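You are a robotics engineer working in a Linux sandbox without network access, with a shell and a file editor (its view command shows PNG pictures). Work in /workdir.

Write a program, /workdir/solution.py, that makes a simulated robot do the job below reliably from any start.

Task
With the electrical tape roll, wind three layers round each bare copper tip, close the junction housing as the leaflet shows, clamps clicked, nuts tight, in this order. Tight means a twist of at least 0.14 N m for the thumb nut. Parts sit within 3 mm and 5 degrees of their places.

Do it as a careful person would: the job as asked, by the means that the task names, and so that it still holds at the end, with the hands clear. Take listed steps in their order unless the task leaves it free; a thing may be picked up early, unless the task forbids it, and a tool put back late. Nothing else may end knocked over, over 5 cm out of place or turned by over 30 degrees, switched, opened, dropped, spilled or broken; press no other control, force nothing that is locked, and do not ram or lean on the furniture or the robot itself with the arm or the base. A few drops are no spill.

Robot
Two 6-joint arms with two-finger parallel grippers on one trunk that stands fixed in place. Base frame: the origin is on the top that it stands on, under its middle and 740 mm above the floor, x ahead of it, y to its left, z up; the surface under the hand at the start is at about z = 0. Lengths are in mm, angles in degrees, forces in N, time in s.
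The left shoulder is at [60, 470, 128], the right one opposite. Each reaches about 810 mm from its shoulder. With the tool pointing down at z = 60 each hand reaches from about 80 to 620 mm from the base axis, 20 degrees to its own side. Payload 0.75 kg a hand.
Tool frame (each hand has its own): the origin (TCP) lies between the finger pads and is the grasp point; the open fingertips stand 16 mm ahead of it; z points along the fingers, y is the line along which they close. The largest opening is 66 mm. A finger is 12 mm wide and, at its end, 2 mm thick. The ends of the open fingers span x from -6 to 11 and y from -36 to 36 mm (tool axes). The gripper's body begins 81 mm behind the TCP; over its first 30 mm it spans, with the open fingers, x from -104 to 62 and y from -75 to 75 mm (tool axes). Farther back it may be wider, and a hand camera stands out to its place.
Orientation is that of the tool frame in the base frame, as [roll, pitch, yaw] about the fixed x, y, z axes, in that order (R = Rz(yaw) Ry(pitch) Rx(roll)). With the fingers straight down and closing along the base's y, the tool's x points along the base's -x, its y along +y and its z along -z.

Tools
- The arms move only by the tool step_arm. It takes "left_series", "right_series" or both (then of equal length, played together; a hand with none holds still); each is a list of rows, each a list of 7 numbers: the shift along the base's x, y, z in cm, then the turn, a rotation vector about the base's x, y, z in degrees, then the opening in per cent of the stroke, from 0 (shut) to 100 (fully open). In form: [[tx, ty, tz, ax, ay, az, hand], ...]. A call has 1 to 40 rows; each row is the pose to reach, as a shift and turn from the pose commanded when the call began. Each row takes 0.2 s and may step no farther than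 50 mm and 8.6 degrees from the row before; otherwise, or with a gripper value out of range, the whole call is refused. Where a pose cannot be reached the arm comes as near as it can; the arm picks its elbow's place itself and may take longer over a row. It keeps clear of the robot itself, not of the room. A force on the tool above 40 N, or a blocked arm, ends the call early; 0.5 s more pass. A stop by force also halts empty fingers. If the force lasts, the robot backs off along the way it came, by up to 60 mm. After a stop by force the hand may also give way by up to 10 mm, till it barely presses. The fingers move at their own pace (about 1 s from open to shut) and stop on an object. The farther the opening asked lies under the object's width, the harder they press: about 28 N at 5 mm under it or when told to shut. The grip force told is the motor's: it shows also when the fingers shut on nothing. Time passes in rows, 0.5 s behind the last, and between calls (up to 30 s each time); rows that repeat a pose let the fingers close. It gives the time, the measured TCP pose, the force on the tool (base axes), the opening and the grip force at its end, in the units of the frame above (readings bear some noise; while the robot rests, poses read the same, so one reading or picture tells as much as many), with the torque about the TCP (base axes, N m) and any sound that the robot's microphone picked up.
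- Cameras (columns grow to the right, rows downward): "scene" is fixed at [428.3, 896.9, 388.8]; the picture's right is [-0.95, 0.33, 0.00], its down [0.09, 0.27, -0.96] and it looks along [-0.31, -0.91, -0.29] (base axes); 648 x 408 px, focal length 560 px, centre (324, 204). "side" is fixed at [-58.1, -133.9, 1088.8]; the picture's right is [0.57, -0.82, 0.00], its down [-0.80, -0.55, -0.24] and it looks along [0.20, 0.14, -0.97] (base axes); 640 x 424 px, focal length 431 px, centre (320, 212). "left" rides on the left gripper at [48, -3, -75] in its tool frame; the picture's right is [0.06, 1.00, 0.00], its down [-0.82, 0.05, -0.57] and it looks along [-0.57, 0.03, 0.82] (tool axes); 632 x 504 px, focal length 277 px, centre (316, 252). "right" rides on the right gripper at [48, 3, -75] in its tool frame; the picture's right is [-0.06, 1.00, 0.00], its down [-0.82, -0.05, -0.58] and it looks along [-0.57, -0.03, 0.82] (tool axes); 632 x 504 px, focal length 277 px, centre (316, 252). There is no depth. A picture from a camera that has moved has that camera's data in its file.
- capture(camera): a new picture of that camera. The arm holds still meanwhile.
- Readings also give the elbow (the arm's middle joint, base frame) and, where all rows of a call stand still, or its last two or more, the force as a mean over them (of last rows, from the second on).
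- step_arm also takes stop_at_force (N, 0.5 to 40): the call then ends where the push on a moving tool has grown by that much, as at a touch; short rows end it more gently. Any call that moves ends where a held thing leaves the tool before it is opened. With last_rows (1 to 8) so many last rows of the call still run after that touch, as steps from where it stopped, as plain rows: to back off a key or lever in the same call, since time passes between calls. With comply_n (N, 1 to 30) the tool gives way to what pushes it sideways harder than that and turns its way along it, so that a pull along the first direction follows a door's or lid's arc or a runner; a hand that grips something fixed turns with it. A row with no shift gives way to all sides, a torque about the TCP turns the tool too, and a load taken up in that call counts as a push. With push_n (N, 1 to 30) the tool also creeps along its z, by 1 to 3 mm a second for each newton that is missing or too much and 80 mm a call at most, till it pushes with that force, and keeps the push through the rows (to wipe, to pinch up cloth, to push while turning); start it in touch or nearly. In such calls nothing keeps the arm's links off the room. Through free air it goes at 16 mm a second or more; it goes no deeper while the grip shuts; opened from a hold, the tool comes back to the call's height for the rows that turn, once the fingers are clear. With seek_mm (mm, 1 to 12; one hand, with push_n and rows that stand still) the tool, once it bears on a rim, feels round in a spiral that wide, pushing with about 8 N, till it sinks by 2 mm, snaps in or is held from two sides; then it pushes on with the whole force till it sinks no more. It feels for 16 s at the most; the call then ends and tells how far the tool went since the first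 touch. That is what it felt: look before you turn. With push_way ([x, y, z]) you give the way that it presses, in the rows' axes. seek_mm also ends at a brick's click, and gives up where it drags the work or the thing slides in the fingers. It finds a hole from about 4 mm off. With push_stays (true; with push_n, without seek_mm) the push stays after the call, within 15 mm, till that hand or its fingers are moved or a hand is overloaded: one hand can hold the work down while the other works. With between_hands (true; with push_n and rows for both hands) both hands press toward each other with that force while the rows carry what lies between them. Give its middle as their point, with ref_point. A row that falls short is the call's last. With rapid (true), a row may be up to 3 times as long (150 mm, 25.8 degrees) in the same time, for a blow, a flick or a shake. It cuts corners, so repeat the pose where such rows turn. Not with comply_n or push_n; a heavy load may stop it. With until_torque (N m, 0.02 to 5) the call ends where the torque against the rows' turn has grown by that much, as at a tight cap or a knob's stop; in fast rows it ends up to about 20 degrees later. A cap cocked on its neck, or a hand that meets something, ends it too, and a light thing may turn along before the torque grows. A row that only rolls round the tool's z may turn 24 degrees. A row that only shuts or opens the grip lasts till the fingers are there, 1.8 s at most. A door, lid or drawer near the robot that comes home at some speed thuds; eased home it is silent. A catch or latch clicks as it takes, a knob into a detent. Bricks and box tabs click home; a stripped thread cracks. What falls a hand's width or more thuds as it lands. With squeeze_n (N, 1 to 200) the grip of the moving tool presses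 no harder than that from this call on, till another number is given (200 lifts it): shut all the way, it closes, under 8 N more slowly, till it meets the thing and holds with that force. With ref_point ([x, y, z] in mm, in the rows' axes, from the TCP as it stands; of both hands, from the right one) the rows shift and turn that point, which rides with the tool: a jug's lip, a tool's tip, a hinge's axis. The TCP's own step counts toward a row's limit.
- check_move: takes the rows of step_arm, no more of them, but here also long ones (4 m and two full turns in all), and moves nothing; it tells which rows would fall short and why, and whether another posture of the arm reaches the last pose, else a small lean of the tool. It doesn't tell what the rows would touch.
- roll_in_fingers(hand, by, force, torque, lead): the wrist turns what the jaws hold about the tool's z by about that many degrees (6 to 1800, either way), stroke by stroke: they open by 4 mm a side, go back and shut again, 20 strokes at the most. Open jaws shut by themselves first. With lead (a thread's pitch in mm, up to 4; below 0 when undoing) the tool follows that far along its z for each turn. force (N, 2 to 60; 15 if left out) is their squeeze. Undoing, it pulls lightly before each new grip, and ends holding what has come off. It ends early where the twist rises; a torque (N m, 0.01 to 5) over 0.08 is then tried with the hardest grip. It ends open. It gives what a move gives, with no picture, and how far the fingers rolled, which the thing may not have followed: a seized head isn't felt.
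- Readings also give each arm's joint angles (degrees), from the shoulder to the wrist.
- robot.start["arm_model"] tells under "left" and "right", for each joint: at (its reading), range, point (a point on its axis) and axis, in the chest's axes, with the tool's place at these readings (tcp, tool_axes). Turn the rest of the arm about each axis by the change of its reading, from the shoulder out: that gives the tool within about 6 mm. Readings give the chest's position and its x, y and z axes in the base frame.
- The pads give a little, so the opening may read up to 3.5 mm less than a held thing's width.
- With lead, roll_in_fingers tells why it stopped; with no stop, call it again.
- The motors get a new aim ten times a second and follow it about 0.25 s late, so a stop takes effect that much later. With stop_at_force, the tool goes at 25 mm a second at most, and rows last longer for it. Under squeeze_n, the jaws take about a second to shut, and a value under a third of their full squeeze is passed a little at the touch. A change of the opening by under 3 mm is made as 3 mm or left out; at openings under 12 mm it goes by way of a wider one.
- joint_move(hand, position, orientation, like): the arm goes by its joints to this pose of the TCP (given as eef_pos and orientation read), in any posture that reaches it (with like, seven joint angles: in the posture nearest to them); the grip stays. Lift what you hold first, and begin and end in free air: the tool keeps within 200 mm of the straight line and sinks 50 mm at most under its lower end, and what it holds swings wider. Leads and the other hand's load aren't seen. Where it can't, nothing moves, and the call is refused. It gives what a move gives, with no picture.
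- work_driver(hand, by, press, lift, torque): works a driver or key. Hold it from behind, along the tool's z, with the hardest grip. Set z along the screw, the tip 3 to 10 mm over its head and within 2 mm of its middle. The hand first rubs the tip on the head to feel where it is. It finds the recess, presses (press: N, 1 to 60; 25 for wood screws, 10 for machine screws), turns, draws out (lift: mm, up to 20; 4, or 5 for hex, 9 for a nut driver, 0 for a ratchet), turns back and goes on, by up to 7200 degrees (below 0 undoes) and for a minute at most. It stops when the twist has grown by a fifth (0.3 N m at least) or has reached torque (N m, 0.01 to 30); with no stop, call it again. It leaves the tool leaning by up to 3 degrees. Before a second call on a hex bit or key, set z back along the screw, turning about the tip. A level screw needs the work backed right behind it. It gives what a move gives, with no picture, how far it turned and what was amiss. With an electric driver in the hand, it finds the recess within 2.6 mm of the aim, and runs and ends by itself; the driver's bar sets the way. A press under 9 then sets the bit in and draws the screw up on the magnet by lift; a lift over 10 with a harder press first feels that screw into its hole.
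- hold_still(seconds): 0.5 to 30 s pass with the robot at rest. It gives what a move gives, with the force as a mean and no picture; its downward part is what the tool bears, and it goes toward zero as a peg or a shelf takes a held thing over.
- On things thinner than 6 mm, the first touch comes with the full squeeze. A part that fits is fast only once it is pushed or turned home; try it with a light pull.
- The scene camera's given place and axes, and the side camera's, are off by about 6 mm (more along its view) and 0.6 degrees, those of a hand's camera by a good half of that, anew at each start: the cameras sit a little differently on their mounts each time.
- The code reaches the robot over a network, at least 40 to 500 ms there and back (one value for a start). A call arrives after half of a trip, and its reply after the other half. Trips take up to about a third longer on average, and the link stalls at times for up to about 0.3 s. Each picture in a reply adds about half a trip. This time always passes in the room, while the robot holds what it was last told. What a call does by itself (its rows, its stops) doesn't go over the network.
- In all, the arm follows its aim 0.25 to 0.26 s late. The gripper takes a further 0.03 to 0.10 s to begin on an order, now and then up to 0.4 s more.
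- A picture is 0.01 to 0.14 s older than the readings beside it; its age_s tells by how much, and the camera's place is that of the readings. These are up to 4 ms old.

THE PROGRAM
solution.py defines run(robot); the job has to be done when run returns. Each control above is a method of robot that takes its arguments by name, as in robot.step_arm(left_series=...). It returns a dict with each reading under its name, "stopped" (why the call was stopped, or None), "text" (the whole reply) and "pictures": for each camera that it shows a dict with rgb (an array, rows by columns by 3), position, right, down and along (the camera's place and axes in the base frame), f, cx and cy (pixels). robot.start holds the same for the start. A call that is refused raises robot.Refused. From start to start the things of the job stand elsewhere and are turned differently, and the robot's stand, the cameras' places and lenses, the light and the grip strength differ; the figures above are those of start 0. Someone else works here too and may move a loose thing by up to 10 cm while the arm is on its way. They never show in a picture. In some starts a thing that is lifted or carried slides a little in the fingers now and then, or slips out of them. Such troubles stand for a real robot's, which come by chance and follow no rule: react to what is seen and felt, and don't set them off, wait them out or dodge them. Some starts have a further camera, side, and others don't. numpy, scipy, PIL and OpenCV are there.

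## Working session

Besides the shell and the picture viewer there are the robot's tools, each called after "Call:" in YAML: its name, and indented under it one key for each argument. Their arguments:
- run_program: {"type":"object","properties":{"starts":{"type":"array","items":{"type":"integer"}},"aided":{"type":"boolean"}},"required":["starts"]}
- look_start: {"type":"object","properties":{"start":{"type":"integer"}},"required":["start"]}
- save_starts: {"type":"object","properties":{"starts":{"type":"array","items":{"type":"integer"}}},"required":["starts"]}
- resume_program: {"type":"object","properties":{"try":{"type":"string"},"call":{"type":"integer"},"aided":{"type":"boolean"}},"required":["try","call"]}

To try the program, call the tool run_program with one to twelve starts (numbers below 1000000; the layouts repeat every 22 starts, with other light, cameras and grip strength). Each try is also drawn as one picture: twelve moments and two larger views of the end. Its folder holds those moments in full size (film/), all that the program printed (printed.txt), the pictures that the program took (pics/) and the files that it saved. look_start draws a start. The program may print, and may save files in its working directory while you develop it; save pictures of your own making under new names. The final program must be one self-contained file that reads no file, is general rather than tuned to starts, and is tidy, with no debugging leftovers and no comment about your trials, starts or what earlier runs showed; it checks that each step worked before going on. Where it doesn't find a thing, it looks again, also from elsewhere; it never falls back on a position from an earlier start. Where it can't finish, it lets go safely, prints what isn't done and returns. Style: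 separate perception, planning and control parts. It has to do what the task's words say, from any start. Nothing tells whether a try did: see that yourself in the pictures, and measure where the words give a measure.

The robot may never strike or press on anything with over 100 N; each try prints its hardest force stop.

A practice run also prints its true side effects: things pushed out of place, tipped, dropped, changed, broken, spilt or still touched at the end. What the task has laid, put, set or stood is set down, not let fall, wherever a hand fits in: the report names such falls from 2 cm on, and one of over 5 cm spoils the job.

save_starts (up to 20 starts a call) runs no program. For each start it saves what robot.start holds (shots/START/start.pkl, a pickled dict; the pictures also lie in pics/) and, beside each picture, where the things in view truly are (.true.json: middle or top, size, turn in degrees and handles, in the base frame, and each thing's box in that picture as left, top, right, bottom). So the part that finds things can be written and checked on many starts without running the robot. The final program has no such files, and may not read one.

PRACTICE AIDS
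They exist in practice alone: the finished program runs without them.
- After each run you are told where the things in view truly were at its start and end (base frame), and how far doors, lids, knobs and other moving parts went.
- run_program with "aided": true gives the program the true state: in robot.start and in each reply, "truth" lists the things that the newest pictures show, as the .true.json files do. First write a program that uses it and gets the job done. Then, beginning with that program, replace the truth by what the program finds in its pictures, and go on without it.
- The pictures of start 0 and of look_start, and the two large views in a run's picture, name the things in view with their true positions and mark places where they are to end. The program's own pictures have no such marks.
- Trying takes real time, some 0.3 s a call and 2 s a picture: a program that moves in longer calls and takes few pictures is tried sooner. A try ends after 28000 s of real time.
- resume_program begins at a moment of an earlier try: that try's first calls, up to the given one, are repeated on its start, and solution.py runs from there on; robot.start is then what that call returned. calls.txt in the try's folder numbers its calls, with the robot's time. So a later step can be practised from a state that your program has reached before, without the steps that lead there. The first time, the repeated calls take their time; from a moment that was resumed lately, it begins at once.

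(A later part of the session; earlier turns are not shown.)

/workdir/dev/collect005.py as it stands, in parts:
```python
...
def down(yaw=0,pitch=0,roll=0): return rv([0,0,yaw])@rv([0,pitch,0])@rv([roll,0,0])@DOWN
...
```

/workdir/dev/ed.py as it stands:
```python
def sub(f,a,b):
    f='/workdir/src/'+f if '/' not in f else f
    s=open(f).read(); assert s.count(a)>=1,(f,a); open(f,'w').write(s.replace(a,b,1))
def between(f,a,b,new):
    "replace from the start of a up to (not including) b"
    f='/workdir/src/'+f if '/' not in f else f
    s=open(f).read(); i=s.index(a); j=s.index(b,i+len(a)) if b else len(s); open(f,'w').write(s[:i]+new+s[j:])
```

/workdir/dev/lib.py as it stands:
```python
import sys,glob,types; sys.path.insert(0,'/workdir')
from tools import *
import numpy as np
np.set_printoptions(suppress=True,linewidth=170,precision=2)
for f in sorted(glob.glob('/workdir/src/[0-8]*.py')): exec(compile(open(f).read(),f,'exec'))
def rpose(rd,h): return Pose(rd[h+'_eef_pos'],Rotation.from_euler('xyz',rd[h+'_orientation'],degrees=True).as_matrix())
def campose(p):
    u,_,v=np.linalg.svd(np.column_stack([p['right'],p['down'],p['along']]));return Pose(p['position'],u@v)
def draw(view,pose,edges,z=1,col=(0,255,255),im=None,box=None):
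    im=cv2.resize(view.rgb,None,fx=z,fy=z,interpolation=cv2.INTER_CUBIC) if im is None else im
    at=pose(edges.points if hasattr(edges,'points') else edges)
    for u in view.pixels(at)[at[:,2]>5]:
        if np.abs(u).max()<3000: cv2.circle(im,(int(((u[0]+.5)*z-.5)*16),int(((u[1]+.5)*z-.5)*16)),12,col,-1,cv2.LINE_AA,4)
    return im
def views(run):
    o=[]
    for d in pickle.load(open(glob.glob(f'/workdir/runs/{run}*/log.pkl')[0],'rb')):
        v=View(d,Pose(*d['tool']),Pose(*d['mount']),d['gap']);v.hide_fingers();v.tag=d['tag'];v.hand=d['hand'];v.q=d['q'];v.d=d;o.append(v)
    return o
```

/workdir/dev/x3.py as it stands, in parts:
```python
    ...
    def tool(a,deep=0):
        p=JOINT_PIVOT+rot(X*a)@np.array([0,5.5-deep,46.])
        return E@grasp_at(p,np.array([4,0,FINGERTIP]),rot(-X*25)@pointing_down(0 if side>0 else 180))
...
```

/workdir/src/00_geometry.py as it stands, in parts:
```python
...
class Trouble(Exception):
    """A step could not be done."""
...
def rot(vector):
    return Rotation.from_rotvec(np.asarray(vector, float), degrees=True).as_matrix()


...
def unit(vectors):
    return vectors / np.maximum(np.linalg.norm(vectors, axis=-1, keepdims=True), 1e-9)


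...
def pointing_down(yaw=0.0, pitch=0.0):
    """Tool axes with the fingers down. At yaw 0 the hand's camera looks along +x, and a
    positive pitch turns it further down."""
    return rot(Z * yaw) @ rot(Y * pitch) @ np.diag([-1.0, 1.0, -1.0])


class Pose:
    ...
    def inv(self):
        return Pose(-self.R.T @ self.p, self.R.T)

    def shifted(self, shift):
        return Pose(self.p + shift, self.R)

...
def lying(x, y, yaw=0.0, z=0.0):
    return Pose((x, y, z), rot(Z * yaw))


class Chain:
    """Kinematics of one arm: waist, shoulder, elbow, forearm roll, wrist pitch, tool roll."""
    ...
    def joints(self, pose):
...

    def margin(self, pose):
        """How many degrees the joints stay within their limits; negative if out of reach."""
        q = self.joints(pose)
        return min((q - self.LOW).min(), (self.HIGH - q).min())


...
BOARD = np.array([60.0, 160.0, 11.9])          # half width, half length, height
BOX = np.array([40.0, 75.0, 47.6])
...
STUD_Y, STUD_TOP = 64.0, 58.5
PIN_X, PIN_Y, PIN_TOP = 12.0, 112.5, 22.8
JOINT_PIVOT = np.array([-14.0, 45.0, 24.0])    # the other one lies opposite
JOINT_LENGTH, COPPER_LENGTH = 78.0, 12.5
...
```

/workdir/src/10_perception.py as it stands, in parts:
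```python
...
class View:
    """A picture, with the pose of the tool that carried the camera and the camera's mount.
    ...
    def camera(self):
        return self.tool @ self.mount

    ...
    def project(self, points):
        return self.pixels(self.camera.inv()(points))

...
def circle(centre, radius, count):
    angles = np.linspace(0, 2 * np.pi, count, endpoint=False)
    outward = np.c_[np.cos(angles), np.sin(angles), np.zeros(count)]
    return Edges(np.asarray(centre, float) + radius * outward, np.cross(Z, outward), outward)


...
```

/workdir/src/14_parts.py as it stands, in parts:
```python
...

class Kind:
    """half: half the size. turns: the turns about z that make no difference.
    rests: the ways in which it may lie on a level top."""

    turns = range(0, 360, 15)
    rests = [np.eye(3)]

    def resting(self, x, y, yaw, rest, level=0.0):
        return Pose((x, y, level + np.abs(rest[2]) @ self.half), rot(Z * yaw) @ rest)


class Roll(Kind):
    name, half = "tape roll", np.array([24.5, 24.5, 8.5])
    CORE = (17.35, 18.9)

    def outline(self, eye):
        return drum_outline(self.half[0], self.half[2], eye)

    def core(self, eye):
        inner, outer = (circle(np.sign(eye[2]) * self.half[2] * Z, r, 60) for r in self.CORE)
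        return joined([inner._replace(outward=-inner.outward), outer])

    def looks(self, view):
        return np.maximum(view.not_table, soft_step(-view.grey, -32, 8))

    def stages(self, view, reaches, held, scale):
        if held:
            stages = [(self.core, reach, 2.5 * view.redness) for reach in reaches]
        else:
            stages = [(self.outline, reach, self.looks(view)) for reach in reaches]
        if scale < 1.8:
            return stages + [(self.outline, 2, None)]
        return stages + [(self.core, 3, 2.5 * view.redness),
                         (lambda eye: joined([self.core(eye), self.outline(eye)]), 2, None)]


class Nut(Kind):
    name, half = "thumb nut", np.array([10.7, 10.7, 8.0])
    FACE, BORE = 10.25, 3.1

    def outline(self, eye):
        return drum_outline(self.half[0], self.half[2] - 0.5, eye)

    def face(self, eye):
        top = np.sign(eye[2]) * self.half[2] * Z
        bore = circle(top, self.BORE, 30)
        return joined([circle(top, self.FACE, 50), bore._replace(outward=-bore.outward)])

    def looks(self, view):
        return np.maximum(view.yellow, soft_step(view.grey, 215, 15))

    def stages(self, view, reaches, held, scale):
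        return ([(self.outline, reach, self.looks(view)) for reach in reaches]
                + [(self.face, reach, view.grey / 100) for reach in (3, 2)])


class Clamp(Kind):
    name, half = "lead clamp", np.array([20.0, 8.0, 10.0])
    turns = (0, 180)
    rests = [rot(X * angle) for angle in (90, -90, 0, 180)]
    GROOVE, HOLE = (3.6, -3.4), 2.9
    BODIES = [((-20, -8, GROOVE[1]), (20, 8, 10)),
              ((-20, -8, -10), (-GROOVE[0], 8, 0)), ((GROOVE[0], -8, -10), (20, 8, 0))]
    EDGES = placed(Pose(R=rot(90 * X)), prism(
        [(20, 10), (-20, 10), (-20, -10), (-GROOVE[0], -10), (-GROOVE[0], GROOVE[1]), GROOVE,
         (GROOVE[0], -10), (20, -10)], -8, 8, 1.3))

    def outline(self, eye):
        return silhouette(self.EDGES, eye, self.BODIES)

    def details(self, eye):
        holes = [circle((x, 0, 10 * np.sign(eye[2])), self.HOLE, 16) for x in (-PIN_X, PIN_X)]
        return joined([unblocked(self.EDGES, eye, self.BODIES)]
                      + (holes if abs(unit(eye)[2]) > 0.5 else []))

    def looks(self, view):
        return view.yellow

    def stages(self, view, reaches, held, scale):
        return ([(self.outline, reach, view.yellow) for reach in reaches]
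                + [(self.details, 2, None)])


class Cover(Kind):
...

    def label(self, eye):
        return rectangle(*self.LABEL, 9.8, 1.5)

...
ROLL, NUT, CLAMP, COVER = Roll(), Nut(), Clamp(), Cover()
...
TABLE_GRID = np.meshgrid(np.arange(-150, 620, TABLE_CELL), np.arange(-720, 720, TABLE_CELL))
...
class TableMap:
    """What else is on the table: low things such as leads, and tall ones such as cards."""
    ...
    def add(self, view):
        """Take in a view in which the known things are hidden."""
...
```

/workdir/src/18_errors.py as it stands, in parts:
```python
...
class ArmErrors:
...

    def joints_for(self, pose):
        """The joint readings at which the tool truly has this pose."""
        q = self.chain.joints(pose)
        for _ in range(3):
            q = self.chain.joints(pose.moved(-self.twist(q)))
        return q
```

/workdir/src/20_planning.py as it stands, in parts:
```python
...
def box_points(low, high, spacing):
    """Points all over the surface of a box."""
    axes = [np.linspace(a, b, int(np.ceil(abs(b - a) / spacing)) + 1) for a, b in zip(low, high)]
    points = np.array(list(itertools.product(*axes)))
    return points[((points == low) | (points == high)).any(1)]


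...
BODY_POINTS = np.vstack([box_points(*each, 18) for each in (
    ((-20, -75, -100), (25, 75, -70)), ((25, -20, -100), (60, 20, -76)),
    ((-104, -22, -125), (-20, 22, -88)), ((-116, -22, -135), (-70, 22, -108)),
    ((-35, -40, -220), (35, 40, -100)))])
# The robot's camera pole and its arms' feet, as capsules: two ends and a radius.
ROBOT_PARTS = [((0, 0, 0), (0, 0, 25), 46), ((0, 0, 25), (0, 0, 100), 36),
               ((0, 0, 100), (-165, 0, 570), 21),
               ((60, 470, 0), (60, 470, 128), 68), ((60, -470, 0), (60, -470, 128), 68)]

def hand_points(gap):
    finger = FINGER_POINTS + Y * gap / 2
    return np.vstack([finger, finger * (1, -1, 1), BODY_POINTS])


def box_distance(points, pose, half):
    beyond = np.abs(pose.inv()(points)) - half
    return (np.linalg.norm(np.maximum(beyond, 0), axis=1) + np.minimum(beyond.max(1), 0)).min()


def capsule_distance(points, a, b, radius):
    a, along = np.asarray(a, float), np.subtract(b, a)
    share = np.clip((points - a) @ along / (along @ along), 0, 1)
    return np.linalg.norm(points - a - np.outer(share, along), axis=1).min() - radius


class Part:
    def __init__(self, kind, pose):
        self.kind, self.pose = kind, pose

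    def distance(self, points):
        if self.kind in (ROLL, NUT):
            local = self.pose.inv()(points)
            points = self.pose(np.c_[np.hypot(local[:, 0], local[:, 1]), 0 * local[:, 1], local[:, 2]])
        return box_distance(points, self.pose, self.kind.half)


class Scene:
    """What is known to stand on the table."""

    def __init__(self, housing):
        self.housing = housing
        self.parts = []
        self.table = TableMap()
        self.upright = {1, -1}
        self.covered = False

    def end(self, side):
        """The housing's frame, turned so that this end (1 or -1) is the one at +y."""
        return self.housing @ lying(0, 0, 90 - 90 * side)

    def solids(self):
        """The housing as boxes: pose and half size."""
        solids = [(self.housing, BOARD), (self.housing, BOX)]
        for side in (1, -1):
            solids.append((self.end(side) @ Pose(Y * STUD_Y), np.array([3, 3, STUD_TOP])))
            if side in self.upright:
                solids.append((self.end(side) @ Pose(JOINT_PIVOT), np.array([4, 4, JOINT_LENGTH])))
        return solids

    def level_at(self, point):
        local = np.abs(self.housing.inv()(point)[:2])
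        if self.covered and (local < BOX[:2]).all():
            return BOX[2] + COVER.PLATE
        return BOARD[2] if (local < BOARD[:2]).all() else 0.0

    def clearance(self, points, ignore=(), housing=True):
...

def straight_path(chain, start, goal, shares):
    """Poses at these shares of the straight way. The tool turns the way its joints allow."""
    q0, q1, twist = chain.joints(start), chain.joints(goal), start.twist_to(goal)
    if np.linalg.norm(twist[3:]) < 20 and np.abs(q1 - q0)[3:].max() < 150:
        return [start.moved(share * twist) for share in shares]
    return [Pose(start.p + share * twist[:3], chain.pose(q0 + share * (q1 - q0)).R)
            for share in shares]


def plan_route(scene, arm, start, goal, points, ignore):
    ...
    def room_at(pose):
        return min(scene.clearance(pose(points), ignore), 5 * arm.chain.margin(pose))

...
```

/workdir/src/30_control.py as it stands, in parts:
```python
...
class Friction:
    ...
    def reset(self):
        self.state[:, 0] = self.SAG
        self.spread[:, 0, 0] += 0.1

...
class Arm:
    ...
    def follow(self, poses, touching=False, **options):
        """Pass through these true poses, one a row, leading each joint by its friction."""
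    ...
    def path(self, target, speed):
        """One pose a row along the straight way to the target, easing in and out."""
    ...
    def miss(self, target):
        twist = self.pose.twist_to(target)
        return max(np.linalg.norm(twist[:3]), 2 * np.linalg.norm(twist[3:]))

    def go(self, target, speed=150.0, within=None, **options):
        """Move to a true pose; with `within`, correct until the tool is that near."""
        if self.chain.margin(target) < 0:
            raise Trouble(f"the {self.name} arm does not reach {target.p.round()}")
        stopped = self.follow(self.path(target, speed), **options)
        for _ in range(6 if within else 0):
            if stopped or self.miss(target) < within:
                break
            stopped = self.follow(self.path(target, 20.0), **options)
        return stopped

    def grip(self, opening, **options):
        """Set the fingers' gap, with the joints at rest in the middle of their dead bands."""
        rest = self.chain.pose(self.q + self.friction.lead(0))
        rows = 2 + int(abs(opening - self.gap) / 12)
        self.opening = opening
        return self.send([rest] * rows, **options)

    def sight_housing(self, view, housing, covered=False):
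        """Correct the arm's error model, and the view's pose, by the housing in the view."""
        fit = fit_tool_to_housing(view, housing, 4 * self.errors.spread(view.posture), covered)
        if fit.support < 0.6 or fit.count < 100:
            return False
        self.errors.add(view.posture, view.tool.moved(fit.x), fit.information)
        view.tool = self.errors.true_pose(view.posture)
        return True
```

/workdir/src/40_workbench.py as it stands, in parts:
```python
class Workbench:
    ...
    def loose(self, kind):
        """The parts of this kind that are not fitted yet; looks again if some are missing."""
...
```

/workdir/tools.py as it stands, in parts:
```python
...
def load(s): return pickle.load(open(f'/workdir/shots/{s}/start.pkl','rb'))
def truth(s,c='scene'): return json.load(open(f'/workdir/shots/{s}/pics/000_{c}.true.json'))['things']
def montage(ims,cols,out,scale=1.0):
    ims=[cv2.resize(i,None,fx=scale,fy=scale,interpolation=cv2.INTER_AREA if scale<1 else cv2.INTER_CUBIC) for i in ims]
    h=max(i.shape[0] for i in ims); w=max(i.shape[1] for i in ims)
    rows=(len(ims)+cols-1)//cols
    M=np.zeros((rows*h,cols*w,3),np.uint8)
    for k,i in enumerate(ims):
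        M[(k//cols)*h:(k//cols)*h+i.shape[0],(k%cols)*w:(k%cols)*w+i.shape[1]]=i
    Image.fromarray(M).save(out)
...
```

```bash
cd /workdir && cp -r src /tmp/src_bak_$(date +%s) && cat > /tmp/e.py <<'E'
exec(open('/workdir/dev/ed.py').read())
between('14_parts.py','class Kind:','class Roll(Kind):','''def turns(step):
    return [lying(0, 0, yaw) for yaw in range(0, 360, step)]


class Kind:
    """half: half the size. symmetries: the turns that make no difference.
    rests: the ways in which it may lie on a level top."""

    symmetries = turns(15) + [turn @ Pose(R=rot(X * 180)) for turn in turns(15)]
    rests = [np.eye(3)]

    def resting(self, x, y, yaw, rest, level=0.0):
        return Pose((x, y, level + np.abs(rest[2]) @ self.half), rot(Z * yaw) @ rest)

    def blocks(self):
        """Boxes about the part's middle that hold it, each as its far upper corner."""
        return [self.half]


''')
sub('14_parts.py','''    FACE, BORE = 10.25, 3.1
''','''    rests = [np.eye(3), rot(X * 90)]
    FACE, BORE = 10.25, 3.1
''')
sub('14_parts.py','''    turns = (0, 180)
    rests = [rot(X * angle) for angle in (90, -90, 0, 180)]''','''    symmetries = turns(180)
    rests = [rot(X * angle) for angle in (0, 90, -90, 180)]''')
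sub('14_parts.py','''    turns = (0, 180)
''','''    symmetries = turns(180)
''')
sub('14_parts.py','''    def label(self, eye):''','''    def blocks(self):
        return [np.array(high) for _, high in self.BODIES]

    def label(self, eye):''')
between('20_planning.py','class Part:','def straight_path','''class Part:
    def __init__(self, kind, pose):
        self.kind, self.pose = kind, pose

    def distance(self, points):
        local = self.pose.inv()(points)
        if self.kind in (ROLL, NUT):
            local = np.c_[np.hypot(local[:, 0], local[:, 1]), 0 * local[:, 1], local[:, 2]]
        return box_distance(local, Pose(), self.kind.half)


class Scene:
    """What is known to stand on the table."""

    def __init__(self, housing):
        self.housing = housing
        self.loose, self.fitted = [], []
        self.table = TableMap()
        self.upright = {1, -1}

    @property
    def covered(self):
        return any(part.kind is COVER for part in self.fitted)

    def end(self, side):
        """The housing's frame, turned so that this end (1 or -1) is the one at +y."""
        return self.housing @ lying(0, 0, 90 - 90 * side)

    def solids(self):
        """The housing and what is fitted to it, as boxes that stand on the table: for each
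        the pose of its foot, and its half width, half length and height."""
        solids = [(self.housing, BOARD), (self.housing, BOX)]
        for side in (1, -1):
            solids.append((self.end(side) @ Pose(Y * STUD_Y), np.array([3, 3, STUD_TOP])))
            if side in self.upright:
                solids.append((self.end(side) @ Pose(JOINT_PIVOT * (1, 1, 0)),
                               np.array([4, 4, JOINT_PIVOT[2] + JOINT_LENGTH])))
        return solids + [(lying(*part.pose.p[:2], part.pose.yaw), corner + Z * part.pose.p[2])
                         for part in self.fitted for corner in part.kind.blocks()]

    def level_at(self, point):
        local = np.abs(self.housing.inv()(point)[:2])
        if self.covered and (local < BOX[:2]).all():
            return BOX[2] + COVER.PLATE
        return BOARD[2] if (local < BOARD[:2]).all() else 0.0

    def clearance(self, points, ignore=None, floor=0.0):
        """How far the points are from everything that stands higher than the floor."""
        distances = [capsule_distance(points, *each) for each in ROBOT_PARTS]
        distances += [part.distance(points) for part in self.loose if part is not ignore]
        distances += [box_distance(points, pose, size) for pose, size in self.solids()
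                      if size[2] > floor + 3]
        return min(*distances, self.table.distance(points))


# ---- Grasps

def grasp_at(point, pad, turn):
    """The tool in a part's frame, with the tool's point `pad` on the part's `point`."""
    return Pose(np.asarray(point, float) - turn @ pad, turn)


Grasp = namedtuple("Grasp", "tool width cost")
GRASPS = {
    ROLL: [Grasp(grasp_at(Z * 1.2, (4, 0, 10.7), pointing_down(0, pitch)), 49, -pitch / 8)
           for pitch in (0, -15)],
    NUT: [Grasp(grasp_at(Z * 1.0, (0.5, 0, 10.2), pointing_down()), 22, 0)]
    + [Grasp(grasp_at((0, 0, 0), (4, 0, 12.5), pointing_down(0, pitch)), 22, 2)
       for pitch in (40, -50, 90)],
    COVER: [Grasp(grasp_at(Z * 3.0, (4, 0, 10.7), pointing_down(90, pitch)), 30, -pitch / 8)
            for pitch in (0, -15)],
    CLAMP: [Grasp(grasp_at((0, 0, 0), (5.5, 0, 12.5), pointing_down(90, pitch)), 40, cost)
            for pitch, cost in ((0, 0), (40, 1), (90, 0), (130, 1), (180, 0), (-90, 0), (-50, 4))]
    + [Grasp(grasp_at((x, 0, 0), (5.5, 0, 12.5), rot(X * turn) @ pointing_down()),
             16 if turn % 180 == 0 else 20, 6)
       for turn in (0, 90, 180, -90) for x in (-11, 11)],
}
PLAY = 14.0         # how much wider than a part the fingers open
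HOVER = 42.0        # height above a grasp from which the hand looks and comes down
ROOM = 20.0         # a clearance that is as good as any
Plan = namedtuple("Plan", "rating arm grasp start goal")
NO_PLAN = Plan(-np.inf, None, None, None, None)


class Errand:
    """Where a part has to go: to one of the goals, held in one of the grasps, and from there
    on by each of the shifts."""

    def __init__(self, kind, goals, grasps=None, shifts=(0,)):
        self.kind, self.goals, self.shifts = kind, goals, shifts
        self.grasps = grasps or GRASPS[kind]


def rate_hand(scene, arm, tool, gap, floor, ignore=None):
    """How much room the hand has at a pose and straight above it, at most ROOM."""
    if tool.R[2, 2] > -0.6 or abs(tool.R[2, 1]) > 0.3:
        return -np.inf
    above = tool.shifted(Z * HOVER)
    room = min(ROOM, arm.margin(tool), arm.margin(above))
    if room < 0:
        return room - 100
    points = hand_points(gap)
    room = min(room, 2 * (tool(BODY_POINTS)[:, 2].min() - floor) - 8,
               scene.clearance(np.vstack([tool(points), above(points)]), ignore, floor))
    return room - np.abs(arm.chain.joints(tool)[[3, 5]]).sum() / 100 - 30 * abs(tool.R[2, 1])


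def best_pose(scene, arm, part, grasp, poses, shifts=(0,)):
    """Of these poses of the part, the one at which the hand has most room, and its rating."""
    gap, best = min(grasp.width + PLAY, arm.STROKE), (-np.inf, None)
    for pose in poses:
        rating = np.inf
        for shift in shifts:
            at = pose.shifted(shift)
            floor = min(at.p[2] - np.abs(at.R[2]) @ part.kind.half, STUD_TOP)
            rating = min(rating, rate_hand(scene, arm, at @ grasp.tool, gap, floor, part))
            if rating <= best[0]:
                break
        else:
            best = (rating, pose)
    return best


def alike(kind, pose):
    return [pose @ symmetry for symmetry in kind.symmetries]


def plan_carry(scene, arms, part, errand):
    """The best arm and grasp to take a part from its place straight to a goal."""
    best = NO_PLAN
    for arm, grasp in itertools.product(arms, errand.grasps):
        first, start = best_pose(scene, arm, part, grasp, alike(part.kind, part.pose))
        if first - grasp.cost > max(best.rating, -ROOM):
            second, goal = best_pose(scene, arm, part, grasp, errand.goals, errand.shifts)
            if min(first, second) - grasp.cost > best.rating:
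                best = Plan(min(first, second) - grasp.cost, arm, grasp, start, goal)
    return best


def plan_stopover(scene, arms, part, errand):
    """The best carry to a free spot from which the part can go on to a goal."""
    kind = part.kind
    firsts = [(arm, grasp, *best_pose(scene, arm, part, grasp, alike(kind, part.pose)))
              for arm, grasp in itertools.product(arms, GRASPS[kind])]
    lasts = [(arm, grasp, *best_pose(scene, arm, part, grasp, errand.goals, errand.shifts))
             for arm, grasp in itertools.product(arms, errand.grasps)]
    firsts, lasts = ([each for each in legs if each[2] - each[1].cost > 0] for legs in (firsts, lasts))
    if not (firsts and lasts):
        return NO_PLAN
    bound = min(max(rating - grasp.cost for _, grasp, rating, _ in legs) for legs in (firsts, lasts))
    near = np.array([scene.housing.p[0] + 110, (part.pose.p[1] + errand.goals[0].p[1]) / 4])
    spots = sorted(itertools.product(range(100, 400, 20), range(-340, 360, 20)),
                   key=lambda spot: np.hypot(*(spot - near)))
    body = box_points(-kind.half, kind.half, 15)
    spots = [spot for spot in spots if scene.clearance(Pose((*spot, 8))(body), part) > 30]
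    yaws = (0,) if kind in (ROLL, NUT) else range(0, 180, 30)
    best = NO_PLAN
    for tried, spot in enumerate(spots[:40]):
        for rest, yaw in itertools.product(kind.rests[:3 if kind is CLAMP else 1], yaws):
            stop = alike(kind, kind.resting(*spot, yaw + scene.housing.yaw, rest))
            onward = max(min(rating, best_pose(scene, arm, part, grasp, stop)[0]) - grasp.cost
                         for arm, grasp, rating, _ in lasts)
            for arm, grasp, first, start in firsts:
                if min(first - grasp.cost, onward) > best.rating:
                    second, goal = best_pose(scene, arm, part, grasp, stop)
                    rating = min(first - grasp.cost, second - grasp.cost, onward)
                    if rating > best.rating:
                        best = Plan(rating, arm, grasp, start, goal)
            if best.rating >= bound - 3 - tried / 4:
                return best
    return best


# ---- Routes

''')
sub('20_planning.py','5 * arm.chain.margin(pose))','5 * arm.margin(pose))')
sub('00_geometry.py','''    def margin(self, pose):
        """How many degrees the joints stay within their limits; negative if out of reach."""
        q = self.joints(pose)
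        return''','''    def margin(self, q):
        """How many degrees the joints stay within their limits; negative if out of reach."""
        return''')
sub('18_errors.py','def joints_for(self, pose):','def joints_for(self, pose, rounds=3):')
sub('18_errors.py','for _ in range(3):','for _ in range(rounds):')
between('30_control.py','    def go(self','    def grip(','''    def margin(self, target):
        return self.chain.margin(self.errors.joints_for(target, rounds=1))

    def go(self, target, speed=150.0, within=None, **options):
        """Move to a true pose; with `within`, correct until the tool is that near.
        Returns why the move ended early, or None."""
        if self.margin(target) < 0:
            raise Trouble(f"the {self.name} arm does not reach {target.p.round()}")
        stopped = self.follow(self.path(target, speed), **options)
        for _ in range(5 if within else 0):
            if stopped or self.miss(target) < within:
                return stopped
            stopped = self.follow(self.path(target, 20.0), **options)
        if within and not stopped and self.miss(target) > within + 2:
            self.friction.reset()
            return "it does not get to its aim"
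        return stopped

    def move(self, target, speed=150.0, within=None):
        """Move through free air."""
        stopped = self.go(target, speed, within)
        if stopped:
            raise Trouble(f"the {self.name} hand was held up: {stopped}")

    def placing(self, pose):
        """The tool's pose at which the held part has this pose."""
        return pose @ self.held.in_tool.inv()

    def heard(self, sound):
        return sound in self.reply["text"]

''')
sub('30_control.py','fit.support < 0.6 or fit.count < 100','fit.support < 0.6 or fit.count < 60')
E
python3 /tmp/e.py
cat > dev/plans.py <<'E'
exec(open('/workdir/dev/lib.py').read())
import os,time
class FA:
    STROKE=66.1
    def __init__(s,n,side): s.name,s.side,s.chain=n,side,Chain(side)
    def margin(s,t): return s.chain.margin(s.chain.joints(t))
arms=[FA('L',1),FA('R',-1)]
def layout(s,flip=1):
    T={}
    for c in('scene','side','left','right'):
        if os.path.exists(f'/workdir/shots/{s}/pics/000_{c}.true.json'):
            for t in truth(s,c): T[(t['name'],tuple(t.get('centre',())))]=t
    h=[t for t in T.values() if t['name']=='junction housing'][0]
    sc=Scene(lying(*h['centre'][:2]))
    for t in T.values():
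        k={'lead clamp':CLAMP,'thumb nut':NUT,'junction cover':COVER,'electrical tape roll':ROLL}.get(t['name'])
        if k: sc.loose.append(Part(k,k.resting(*t['centre'][:2],t['yaw']+90,rot(X*90*flip) if k is CLAMP else np.eye(3))))
    g=TABLE_GRID;sc.table.to_tall=(385-g[0]).astype(np.float32)
    return sc
def show(p): return '%s%.0f/w%d,t%.0f>%.0f'%(p.arm.name,p.rating,p.grasp.width,*[np.degrees(np.arccos(-(x@p.grasp.tool).R[2,2]*.9999)) for x in(p.start,p.goal)]) if p.arm else 'NONE'
def fetch(sc,er):
    o=''
    for k in range(3):
        L=[p for p in sc.loose if p.kind is er.kind]
        part,pl=max(((p,plan_carry(sc,arms,p,er)) for p in L),key=lambda e:e[1].rating)
        if pl.rating>8: return part,pl,o+show(pl)
        p2,pl2=max(((p,plan_stopover(sc,arms,p,er)) for p in L),key=lambda e:e[1].rating)
        if pl2.rating<=pl.rating+1: return part,pl,o+show(pl)+'!'
        p2.pose=pl2.goal;o+=show(pl2)+'@%d,%d+'%tuple(pl2.goal.p[:2])
    return part,pl,o+'LOOP'
if __name__=='__main__':
  for s in map(int,sys.argv[1:]):
    t0=time.time();sc=layout(s,1 if s%2 else -1);o=[]
    tips=[sc.end(d)(JOINT_PIVOT+Z*71.75)-sc.housing.p for d in(1,-1)]
    shifts=[t+47*rot(Z*a)@X for t in tips for a in range(0,360,45)]+[t+47*rot(Z*-100)@X+Z*(215-HOVER) for t in tips]
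    _,pl,t=fetch(sc,Errand(ROLL,[sc.housing@lying(0,0,y) for y in range(-45,46,15)],shifts=shifts));o.append(t+' y%.0f'%pl.goal.yaw)
    sc.upright=set()
    for kind,seat in[(CLAMP,sc.end(d)@Pose((0,PIN_Y,21.9))) for d in(1,-1)]+[(COVER,sc.housing@Pose(Z*57.6))]+[(NUT,sc.end(d)@Pose((0,STUD_Y,58.9))) for d in(1,-1)]:
        part,pl,t=fetch(sc,Errand(kind,alike(kind,seat),GRASPS[NUT][:1] if kind is NUT else None));o.append(t);sc.loose.remove(part);part.pose=seat;sc.fitted.append(part)
    print(s,' | '.join(o),'%.0fs'%(time.time()-t0),flush=True)
E
(python3 dev/plans.py $(seq 0 10) > /tmp/p1 2>&1 &  python3 dev/plans.py $(seq 11 21) > /tmp/p2 2>&1; wait); cat /tmp/p1 /tmp/p2
```

```text
0 R2/w49,t15>15! y45 | L5/w40,t1>1@300,80+L10/w40,t40>50@300,120+L17/w40,t1>1 | L5/w40,t1>1@320,80+R9/w40,t50>40@300,-40+R17/w40,t1>1 | L19/w30,t1>1 | R15/w22,t1>1 | R15/w22,t1>1 19s
1 R2/w49,t15>15! y45 | L7/w40,t50>40@300,80+L17/w40,t1>1 | L5/w20,t1>1@320,60+R12/w40,t50>40@300,-40+R17/w40,t1>1 | L20/w30,t1>1 | R15/w22,t1>1 | R15/w22,t1>1 11s
2 R6/w49,t1>1! y-45 | L14/w40,t50>40@320,60+L17/w40,t1>1 | L12/w40,t40>50@300,40+R16/w40,t1>1 | L16/w30,t15>15 | R15/w22,t1>1 | R15/w22,t1>1 5s
3 R6/w49,t1>1! y-45 | L14/w40,t40>50@280,100+L17/w40,t1>1 | R11/w40,t50>40 | L17/w30,t15>15 | R15/w22,t1>1 | R15/w22,t1>1 3s
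4 R5/w49,t1>1! y-45 | L15/w40,t50>40@300,140+L17/w40,t1>1 | L10/w20,t1>1@320,40+R10/w40,t40>50 | L20/w30,t1>1 | R15/w22,t1>1 | R0/w22,t1>1! 10s
5 R6/w49,t1>1! y-45 | R6/w40,t50>40@300,40+L17/w40,t1>1 | L11/w40,t1>1@320,20+R11/w40,t50>40 | L17/w30,t15>15 | R15/w22,t1>1 | R15/w22,t40>40@300,-120+R15/w22,t1>1 10s
6 R6/w49,t1>1! y-45 | L16/w40,t50>40@320,80+L17/w40,t1>1 | L14/w40,t50>40@320,-20+R17/w40,t1>1 | L17/w30,t15>15 | R15/w22,t1>1 | R15/w22,t1>1 6s
7 R2/w49,t15>15! y45 | L5/w40,t1>1@300,100+L11/w40,t40>50@300,120+L17/w40,t1>1 | L5/w40,t1>1@320,20+R11/w40,t50>40@300,-20+R17/w40,t1>1 | L20/w30,t1>1 | R15/w22,t1>1 | R15/w22,t1>1 19s
8 R6/w49,t1>1! y-45 | L15/w40,t50>40@320,80+L17/w40,t1>1 | L4/w20,t1>1@300,-20+R12/w40,t1>1@320,-80+R12/w40,t40>50 | L17/w30,t15>15 | R15/w22,t1>1 | R15/w22,t1>1 6s
9 R2/w49,t15>15! y45 | L12/w40,t40>50@300,120+L17/w40,t1>1 | L6/w40,t50>40@300,40+R16/w40,t1>1 | L20/w30,t1>1 | R15/w22,t1>1 | R15/w22,t1>1 9s
10 R2/w49,t15>15! y45 | L9/w40,t40>50@320,60+L17/w40,t1>1 | L5/w40,t1>1@300,-20+R10/w40,t50>40@300,-40+R17/w40,t1>1 | L19/w30,t1>1 | R15/w22,t1>1 | R15/w22,t1>1 13s
11 R2/w49,t15>15! y45 | L5/w40,t1>1@300,20+L10/w40,t50>40@300,40+L17/w40,t1>1 | L5/w40,t1>1@320,20+R11/w40,t50>40@300,-20+R17/w40,t1>1 | L20/w30,t1>1 | R15/w22,t1>1 | R15/w22,t1>1 20s
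12 R6/w49,t1>1! y-45 | R8/w40,t50>40@300,60+L17/w40,t1>1 | L11/w40,t1>1@320,20+R11/w40,t50>40 | L16/w30,t15>15 | R15/w22,t1>1 | R15/w22,t1>1 9s
13 R2/w49,t15>15! y45 | L5/w40,t1>1@300,80+L10/w40,t50>40@300,40+L17/w40,t1>1 | L5/w40,t1>1@320,40+R11/w40,t40>50@300,-120+R17/w40,t1>1 | L20/w30,t1>1 | R15/w22,t1>1 | L15/w22,t1>1 19s
14 R2/w49,t15>15! y45 | L5/w40,t40>50! | L5/w40,t1>1@300,-40+R10/w40,t50>40@300,-40+R17/w40,t1>1 | L19/w30,t1>1 | R15/w22,t1>1 | R15/w22,t1>1 13s
15 R6/w49,t1>1! y-45 | L-10/w40,t40>50! | R13/w40,t1>1@320,-100+R13/w40,t40>50 | L17/w30,t15>15 | R15/w22,t1>1 | R15/w22,t1>1 8s
16 R2/w49,t15>15! y45 | L12/w40,t50>40@320,140+L17/w40,t1>1 | L5/w40,t1>1@320,20+R11/w40,t50>40@300,-20+R17/w40,t1>1 | L19/w30,t1>1 | R15/w22,t1>1 | R15/w22,t1>1 8s
17 R2/w49,t15>15! y45 | R9/w40,t50>40@320,60+L17/w40,t1>1 | L5/w40,t1>1@320,20+R11/w40,t50>40@300,-20+R17/w40,t1>1 | L19/w30,t1>1 | R15/w22,t1>1 | R15/w22,t1>1 12s
18 R2/w49,t15>15! y45 | L15/w40,t50>40@300,100+L17/w40,t1>1 | L5/w20,t1>1@320,0+R11/w40,t50>40@320,0+R17/w40,t1>1 | L20/w30,t1>1 | R15/w22,t1>1 | R15/w22,t1>1 6s
19 R2/w49,t15>15! y45 | L15/w40,t50>40@300,100+L17/w40,t1>1 | L5/w40,t1>1@320,20+R11/w40,t50>40@300,-20+R17/w40,t1>1 | L19/w30,t1>1 | R15/w22,t1>1 | R15/w22,t1>1 11s
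20 R6/w49,t1>1! y-45 | NONE! | L11/w40,t1>1@320,60+R11/w40,t40>50 | L17/w30,t15>15 | R15/w22,t1>1 | R13/w22,t1>1 9s
21 R2/w49,t15>15! y45 | L5/w40,t1>1@300,20+L10/w40,t50>40@300,40+L17/w40,t1>1 | L5/w40,t40>40@300,-20+R10/w40,t50>40@300,-40+R17/w40,t1>1 | L19/w30,t1>1 | R15/w22,t1>1 | R15/w22,t1>1 19s
```

```bash
cd /workdir && cat > /tmp/e.py <<'E'
exec(open('/workdir/dev/ed.py').read())
sub('20_planning.py','for pitch in (40, -50, 90)],','for pitch in (20, -20, 40, -50, 90)],')
sub('20_planning.py','for pitch, cost in ((0, 0), (40, 1), (90, 0), (130, 1), (180, 0), (-90, 0), (-50, 4))]','for pitch in (0, 20, -20, 40, -50, 90, -90, 70, -70, 110, -110, 130, 180)]')
sub('20_planning.py','pointing_down(90, pitch)), 40, cost)','pointing_down(90, pitch)), 40, pitch % 90 > 0)')
between('20_planning.py','PLAY = 14.0','def rate_hand','''PLAY = 14.0         # how much wider than a part the fingers open
HOVER = 42.0        # height above a grasp from which the hand looks and comes down
ROOM = 20.0         # a clearance that is as good as any
DETOUR = 4.0        # the clearance that is worth setting a part down on the way
Plan = namedtuple("Plan", "rating arm grasp start goal direct")


class Errand:
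    """Where a part has to go: to one of the goals, held in one of the grasps. With `shifts`
    it is not let go there, but moved about by these."""

    def __init__(self, kind, goals, grasps=None, shifts=None):
        self.kind, self.goals, self.shifts = kind, goals, shifts
        self.grasps = grasps or GRASPS[kind]


''')
between('20_planning.py','def best_pose','def alike','''def best_pose(scene, arm, part, grasp, poses, shifts=None):
    """Of these poses of the part, the one at which the hand has most room, and its rating."""
    gap = grasp.width if shifts else min(grasp.width + PLAY, arm.STROKE)
    best = (-np.inf, None)
    for pose in poses:
        rating = np.inf
        for at in map(pose.shifted, shifts or [0]):
            floor = min(at.p[2] - np.abs(at.R[2]) @ part.kind.half, STUD_TOP)
            rating = min(rating, rate_hand(scene, arm, at @ grasp.tool, gap, floor, part) - grasp.cost)
            if rating <= best[0]:
                break
        else:
            best = (rating, pose)
    return best


''')
between('20_planning.py','def plan_carry','# ---- Routes','''def stopovers(scene, part):
    """Poses on free spots of the table near the housing at which a part may be set down."""
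    kind, spots = part.kind, []
    body = box_points(-kind.half, kind.half, 15)
    grid = np.array(list(itertools.product(range(100, 400, 20), range(-340, 360, 20))))
    for spot in grid[np.argsort(np.linalg.norm(grid - scene.housing.p[:2] * (1.3, 0.5), axis=1))]:
        if (len(spots) < 8 and all(np.linalg.norm(spot - other) > 70 for other in spots)
                and scene.clearance(Pose((*spot, 8))(body), part) > 32):
            spots.append(spot)
    yaws = (0,) if kind in (ROLL, NUT) else range(0, 180, 30)
    return [kind.resting(*spot, yaw + scene.housing.yaw, rest) for spot in spots for yaw in yaws
            for rest in kind.rests[:3 if kind is CLAMP else 1]]


def plan_carry(scene, arms, part, errand):
    """The next carry that brings a part to its goal: straight there, or to a free spot from
    which it is taken in another way."""
    kind = part.kind
    ways = list(itertools.product(arms, GRASPS[kind]))

    def ratings(poses, shifts=None):
        found = [best_pose(scene, arm, part, grasp, poses, shifts) for arm, grasp in ways]
        return np.array([each[0] for each in found]), [each[1] for each in found]

    first, starts = ratings(alike(kind, part.pose))
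    last, goals = ratings(errand.goals, errand.shifts)
    last[[not any(grasp is each for each in errand.grasps) for _, grasp in ways]] = -np.inf
    onward = last
    if np.minimum(first, last).max() < min(first.max(), last.max()) - DETOUR:
        table = [ratings(alike(kind, stop)) for stop in stopovers(scene, part)]
        room = np.array([each[0] for each in table]).reshape(-1, len(ways))
        for _ in range(2 if table else 0):
            worth = np.minimum(room, onward).max(1)
            through = np.minimum(room, worth[:, None])
            onward = np.maximum(last, through.max(0) - DETOUR)
    rating = np.minimum(first - (onward > last) * DETOUR, onward)
    way = int((rating + 0.01 * np.maximum(onward, -ROOM)).argmax())
    direct = onward[way] == last[way]
    goal = goals[way] if direct else table[through[:, way].argmax()][1][way]
    return Plan(rating[way] + DETOUR * (not direct), *ways[way], starts[way], goal, direct)


''')
between('/workdir/dev/plans.py','def fetch','if __name__','''def fetch(sc,er):
    o=''
    for k in range(4):
        L=[p for p in sc.loose if p.kind is er.kind]
        part,pl=max(((p,plan_carry(sc,arms,p,er)) for p in L),key=lambda e:e[1].rating+DETOUR*e[1].direct)
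        if pl.direct: return part,pl,o+show(pl)
        part.pose=pl.goal;o+=show(pl)+'@%d,%d+'%tuple(pl.goal.p[:2])
    return part,pl,o+'LOOP'
''')
sub('/workdir/dev/plans.py',"if p.arm else","if p.goal and p.start else")
E
python3 /tmp/e.py
(python3 dev/plans.py $(seq 0 10) > /tmp/p1 2>&1 &  python3 dev/plans.py $(seq 11 21) > /tmp/p2 2>&1; wait); cat /tmp/p1 /tmp/p2 | sed 's/,t1>1//g; s/\/w40//g; s/\/w22//g'
```

```text
0 R9/w49,t15>15 y45 | L13/w20@100,220+L13,t40>50@100,220+L18,t20>20 | L12,t20>20@300,-120+R14,t50>40@280,-200+R18,t20>20 | L19/w30 | R15 | R15 30s
1 R9/w49,t15>15 y45 | L12@320,240+L13/w20@300,160+L16,t40>50@100,220+L18,t20>20 | L13,t20>20@300,-80+R14@300,-160+R17,t40>50@240,-220+R18,t20>20 | L20/w30 | R15 | R15 42s
2 R12/w49 y45 | L14,t50>40@120,120+L18,t20>20 | L14,t40>50@120,120+R14,t20>20 | L16/w30,t15>15 | R15 | R15 19s
3 R12/w49 y45 | L17,t40>50@320,160+L18,t20>20 | R11,t50>40 | L17/w30,t15>15 | R15 | R15 15s
4 R9/w49,t15>15 y45 | L16,t50>40@100,160+L18,t20>20 | L13/w20@300,140+R13,t40>50 | L20/w30 | R15 | R0 28s
5 R12/w49 y45 | L14@160,160+L17,t40>50@100,200+L18,t20>20 | R14,t20>20@300,-140+R14,t40>50 | L17/w30,t15>15 | R15 | R15,t20>20@300,-60+R15 38s
6 R12/w49 y45 | L17,t40>50@320,160+L18,t20>20 | L16,t40>50@280,100+R16,t20>20 | L17/w30,t15>15 | R15 | R15 22s
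7 R9/w49,t15>15 y45 | L14,t20>20@300,160+L17,t40>50@300,160+L18,t20>20 | L13,t20>20@300,-80+R14@300,-160+R17,t50>40@240,-220+R18,t20>20 | L20/w30 | R15 | R15 44s
8 R12/w49 y45 | L16,t50>40@320,180+L17,t20>20 | L11,t20>20@300,100+R13,t40>50 | L17/w30,t15>15 | R15 | R15 21s
9 R9/w49,t15>15 y45 | L16,t40>50@240,220+L18,t20>20 | L13,t20>20@300,-80+R14@300,-160+R17,t40>50@240,-220+R18,t20>20 | L20/w30 | R15 | R15 30s
10 R9/w49,t15>15 y45 | L17,t40>50@160,220+L18,t20>20 | L13,t20>20@300,-80+R14@300,-160+R17,t40>50@240,-220+R18,t20>20 | L19/w30 | R15 | R15 30s
11 R9/w49,t15>15 y45 | L14@140,220+L17,t40>50@140,220+L18,t20>20 | R14@300,-160+R17,t40>50@240,-220+R18,t20>20 | L20/w30 | R15 | R15 28s
12 R12/w49 y45 | R14,t20>20@300,-280+L17,t40>50@100,160+L18,t20>20 | R16,t40>50 | L16/w30,t15>15 | R15 | R15 23s
13 R9/w49,t15>15 y45 | L11@320,180+L14@120,220+L17,t40>50@120,220+L18,t20>20 | L15,t40>50@120,220+L15,t20>20 | L20/w30 | R15 | L15 34s
14 R9/w49,t15>15 y45 | L14@300,160+L17,t40>50@240,220+L18,t20>20 | L13,t20>20@300,160+L14,t40>50@300,160+L15,t20>20 | L19/w30 | R15 | R15 31s
15 R12/w49 y45 | R14@300,20+L14,t50>40@240,180+L18,t20>20 | R14,t20>20@300,-220+R14,t40>50 | L17/w30,t15>15 | R15 | R15 30s
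16 R9/w49,t15>15 y45 | L17,t40>50@180,220+L17 | L13/w20@300,160+L14,t40>50@180,220+L15,t20>20 | L19/w30 | R15 | R15 23s
17 R9/w49,t15>15 y45 | L14@300,160+L17,t40>50@300,160+L18,t20>20 | L13,t20>20@300,-80+R14@300,-160+R17,t40>50@240,-220+R18,t20>20 | L19/w30 | R15 | R15 37s
18 R9/w49,t15>15 y45 | L17,t50>40@300,160+L18,t20>20 | L12/w20@300,160+L14,t40>50@300,160+L15,t20>20 | L20/w30 | R15 | R15 27s
19 R9/w49,t15>15 y45 | L17,t50>40@300,160+L18,t20>20 | L13,t20>20@300,-80+R14@300,-160+R17,t40>50@240,-220+R18,t20>20 | L19/w30 | R15 | R15 29s
20 R12/w49 y45 | L14@300,20+L14,t50>40@120,120+L18,t20>20 | L13@300,100+R13,t40>50 | L17/w30,t15>15 | R15 | R13 26s
21 R9/w49,t15>15 y45 | L14@300,160+L17,t40>50@300,160+L18,t20>20 | L13,t40>40@300,160+L14,t40>50@300,160+L15,t20>20 | L19/w30 | R15 | R15 31s
```

```bash
cd /workdir && cat > /tmp/a.py <<'E'
exec(open('/workdir/dev/lib.py').read())
ims=[]
for s in (4,17,11):
    p=load(s)['pictures']['scene'];v=View(p,Pose(),campose(p),66)
    pts=np.vstack([circle((0,0,z),r,40).points for z,r in((0,46),(25,46),(50,36),(75,36),(100,36))]+[circle((-165*(z-100)/470,0,z),21,30).points for z in(125,150,200)])
    u=v.project(np.array([0,0,90.])).astype(int)
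    im=draw(v,v.camera.inv(),pts,z=4);raw=cv2.resize(v.rgb,None,fx=4,fy=4,interpolation=cv2.INTER_CUBIC)
    for i in(raw,im): ims.append((255*(i[4*(u[1]-80):4*(u[1]+80),4*(u[0]-40):4*(u[0]+40)]/255.)**.6).astype(np.uint8))
montage(ims,6,'pics/a.png',.8)
E
python3 /tmp/a.py
```

```text
(no output)
```

View /workdir/pics/a.png

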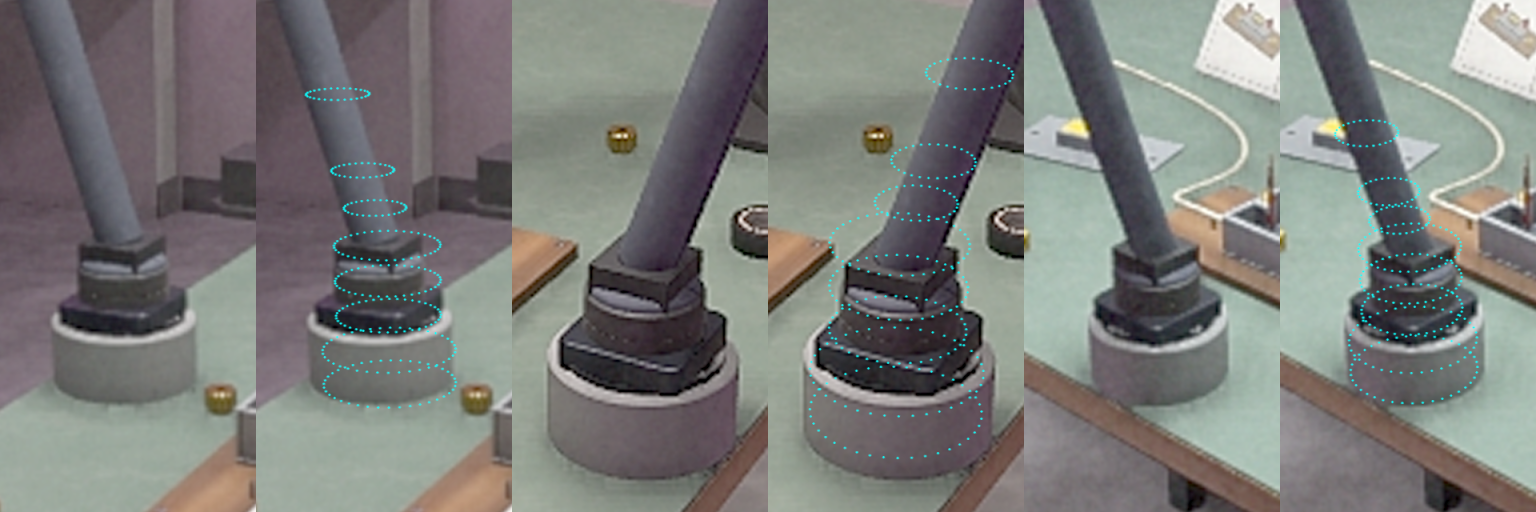

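```bash
cd /workdir && cat > /tmp/e.py <<'E'
exec(open('/workdir/dev/ed.py').read())
between('20_planning.py',"# The robot's camera pole",'def hand_points','''# The robot's camera pole and its arms' feet, as cylinders: two ends and a radius.
ROBOT_PARTS = [((0, 0, 0), (0, 0, 57), 50), ((0, 0, 0), (0, 0, 98), 32),
               ((0, 0, 98), (-165, 0, 570), 21),
               ((60, 470, 0), (60, 470, 180), 68), ((60, -470, 0), (60, -470, 180), 68)]


''')
between('20_planning.py','def box_distance','class Part:','''def distance_beyond(beyond):
    return (np.linalg.norm(np.maximum(beyond, 0), axis=1) + np.minimum(beyond.max(1), 0)).min()


def box_distance(points, pose, half):
    return distance_beyond(np.abs(pose.inv()(points)) - half)


def cylinder_distance(points, a, b, radius):
    axis, offsets = np.subtract(b, a), points - np.add(a, b) / 2
    along = offsets @ unit(axis)
    across = np.linalg.norm(offsets - np.outer(along, unit(axis)), axis=1)
    return distance_beyond(np.c_[across - radius, np.abs(along) - np.linalg.norm(axis) / 2])


''')
between('20_planning.py','        local = self.pose.inv()(points)\n        if self.kind in','class Scene','''        half = self.kind.half
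        if self.kind in (ROLL, NUT):
            return cylinder_distance(points, self.pose(-Z * half), self.pose(Z * half), half[0])
        return box_distance(points, self.pose, half)


''')
sub('20_planning.py','capsule_distance(points, *each)','cylinder_distance(points, *each)')
sub('20_planning.py','22, 2)\n       for pitch in (20, -20, 40, -50, 90)],','22, 1)\n       for pitch in (12, -20, 40, -50, 90)],')
sub('20_planning.py','49, -pitch / 8)','49, -pitch / 15)')
sub('20_planning.py','30, -pitch / 8)','30, -pitch / 15)')
sub('20_planning.py','else 20, 6)','else 20, 2.5)')
sub('20_planning.py','DETOUR = 4.0        # the clearance that is worth','DETOUR = 3.0        # the gain in rating that is worth')
sub('20_planning.py','''    """How much room the hand has at a pose and straight above it, at most ROOM."""''','''    """Rates the room that the hand has at a pose and straight above it; below 0 it has none."""''')
sub('20_planning.py','''    return room - np.abs(arm.chain.joints(tool)[[3, 5]]).sum() / 100 - 30 * abs(tool.R[2, 1])''','''    awkward = np.abs(arm.chain.joints(tool)[[3, 5]]).sum() / 300 + 30 * abs(tool.R[2, 1])
    return min(room, 4.5 + room * 0.35) - awkward''')
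E
python3 /tmp/e.py
(python3 dev/plans.py $(seq 0 10) > /tmp/p1 2>&1 &  python3 dev/plans.py $(seq 11 21) > /tmp/p2 2>&1; wait); cat /tmp/p1 /tmp/p2 | sed 's/,t1>1//g; s/\/w40//g; s/\/w22//g; s/\/w49//; s/\/w30//'
```

```text
0 R7,t15>15 y45 | L7/w20@300,240+L7,t40>50 | L7@100,220+R8,t50>40@200,-220+R11 | L11 | R10 | R10 41s
1 R7,t15>15 y45 | L7@300,80+L7,t40>50 | L7,t20>20@300,160+R8,t40>50@240,-220+R11 | L11 | R10 | R10 37s
2 R9 y45 | L9,t50>40@100,200+L11 | L9,t40>50@300,20+R11 | L10,t15>15 | R10 | R10 28s
3 R9 y45 | L10,t40>50@320,160+L11 | R7,t40>50 | L10,t15>15 | R10 | R10 19s
4 R7,t15>15 y45 | L9,t50>40@100,160+L11 | L9/w20@300,140+R9,t40>50 | L11 | R10 | L7,t12>12@300,-20+R10 32s
5 R9 y45 | L7@160,160+L10,t40>50@100,200+L11 | R9,t20>20@300,-140+R9,t40>50 | L10,t15>15 | R10 | R10,t12>12@300,-60+R10 36s
6 R9 y45 | L10,t40>50@320,160+L11 | L10,t40>50@280,100+R10,t20>20 | L10,t15>15 | R10 | R10 21s
7 R7,t15>15 y45 | L7@300,80+L9,t40>50@300,160+L11 | L7,t20>20@300,-80+R9,t40>50@240,-220+R11 | L11 | R10 | R8 33s
8 R9 y45 | L9,t50>40@320,180+L11 | L8,t20>20@300,100+R9,t40>50 | L10,t15>15 | R10 | R10 21s
9 R7,t15>15 y45 | L7@300,160+L10,t40>50@240,220+L11 | L7@240,220+R7,t50>40@240,-220+R11 | L11 | R10 | R10 36s
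10 R7,t15>15 y45 | L7,t40>50 | L7,t20>20@300,-80+R9,t40>50@240,-220+R11 | L11 | R10 | R10 21s
11 R7,t15>15 y45 | L7@300,60+L8,t40>50@140,220+L11 | L7,t20>20@300,-80+R9,t40>50@240,-220+R11 | L11 | R10 | R10 46s
12 R9 y45 | L7@100,160+L9,t40>50@100,240+L11 | R8,t40>50 | L10,t15>15 | R10 | R10 39s
13 R7,t15>15 y45 | L7@300,20+L7,t40>50 | L7@320,180+L9,t40>50@120,220+L9,t20>20 | L11 | R10 | L10 36s
14 R7,t15>15 y45 | L7@300,80+L9,t40>50@240,220+L11 | L7@240,220+R7,t50>40@240,-220+R11 | L11 | R10 | R10 38s
15 R9 y45 | R7@300,20+L9,t50>40@240,180+L11 | R9,t20>20@300,-220+R9,t40>50 | L10,t15>15 | R10 | R10 31s
16 R7,t15>15 y45 | L7,t40>50 | L7,t20>20@300,-80+R9,t40>50@300,-160+R11 | L11 | R10 | R10 20s
17 R7,t15>15 y45 | L7@300,80+L9,t40>50@300,160+L11 | L7,t40>40@300,-160+R10,t40>50@240,-220+R11 | L11 | R10 | R10 32s
18 R7,t15>15 y45 | L10,t50>40@300,160+L11 | R7/w20@300,-120+R9,t50>40@120,-220+R11 | L11 | R10 | R10 25s
19 R7,t15>15 y45 | L10,t50>40@300,240+L11 | L7,t20>20@300,-80+R9,t40>50@240,-220+R11 | L11 | R10 | R10 26s
20 R9 y45 | L7@300,-60+L8,t40>50@120,120+L11 | L9@300,100+R9,t40>50 | L10,t15>15 | R10 | R9 32s
21 R7,t15>15 y45 | L7@300,80+L9,t40>50@300,160+L11 | R7/w20@200,-220+R7,t40>50 | L11 | R10 | R10 34s
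```

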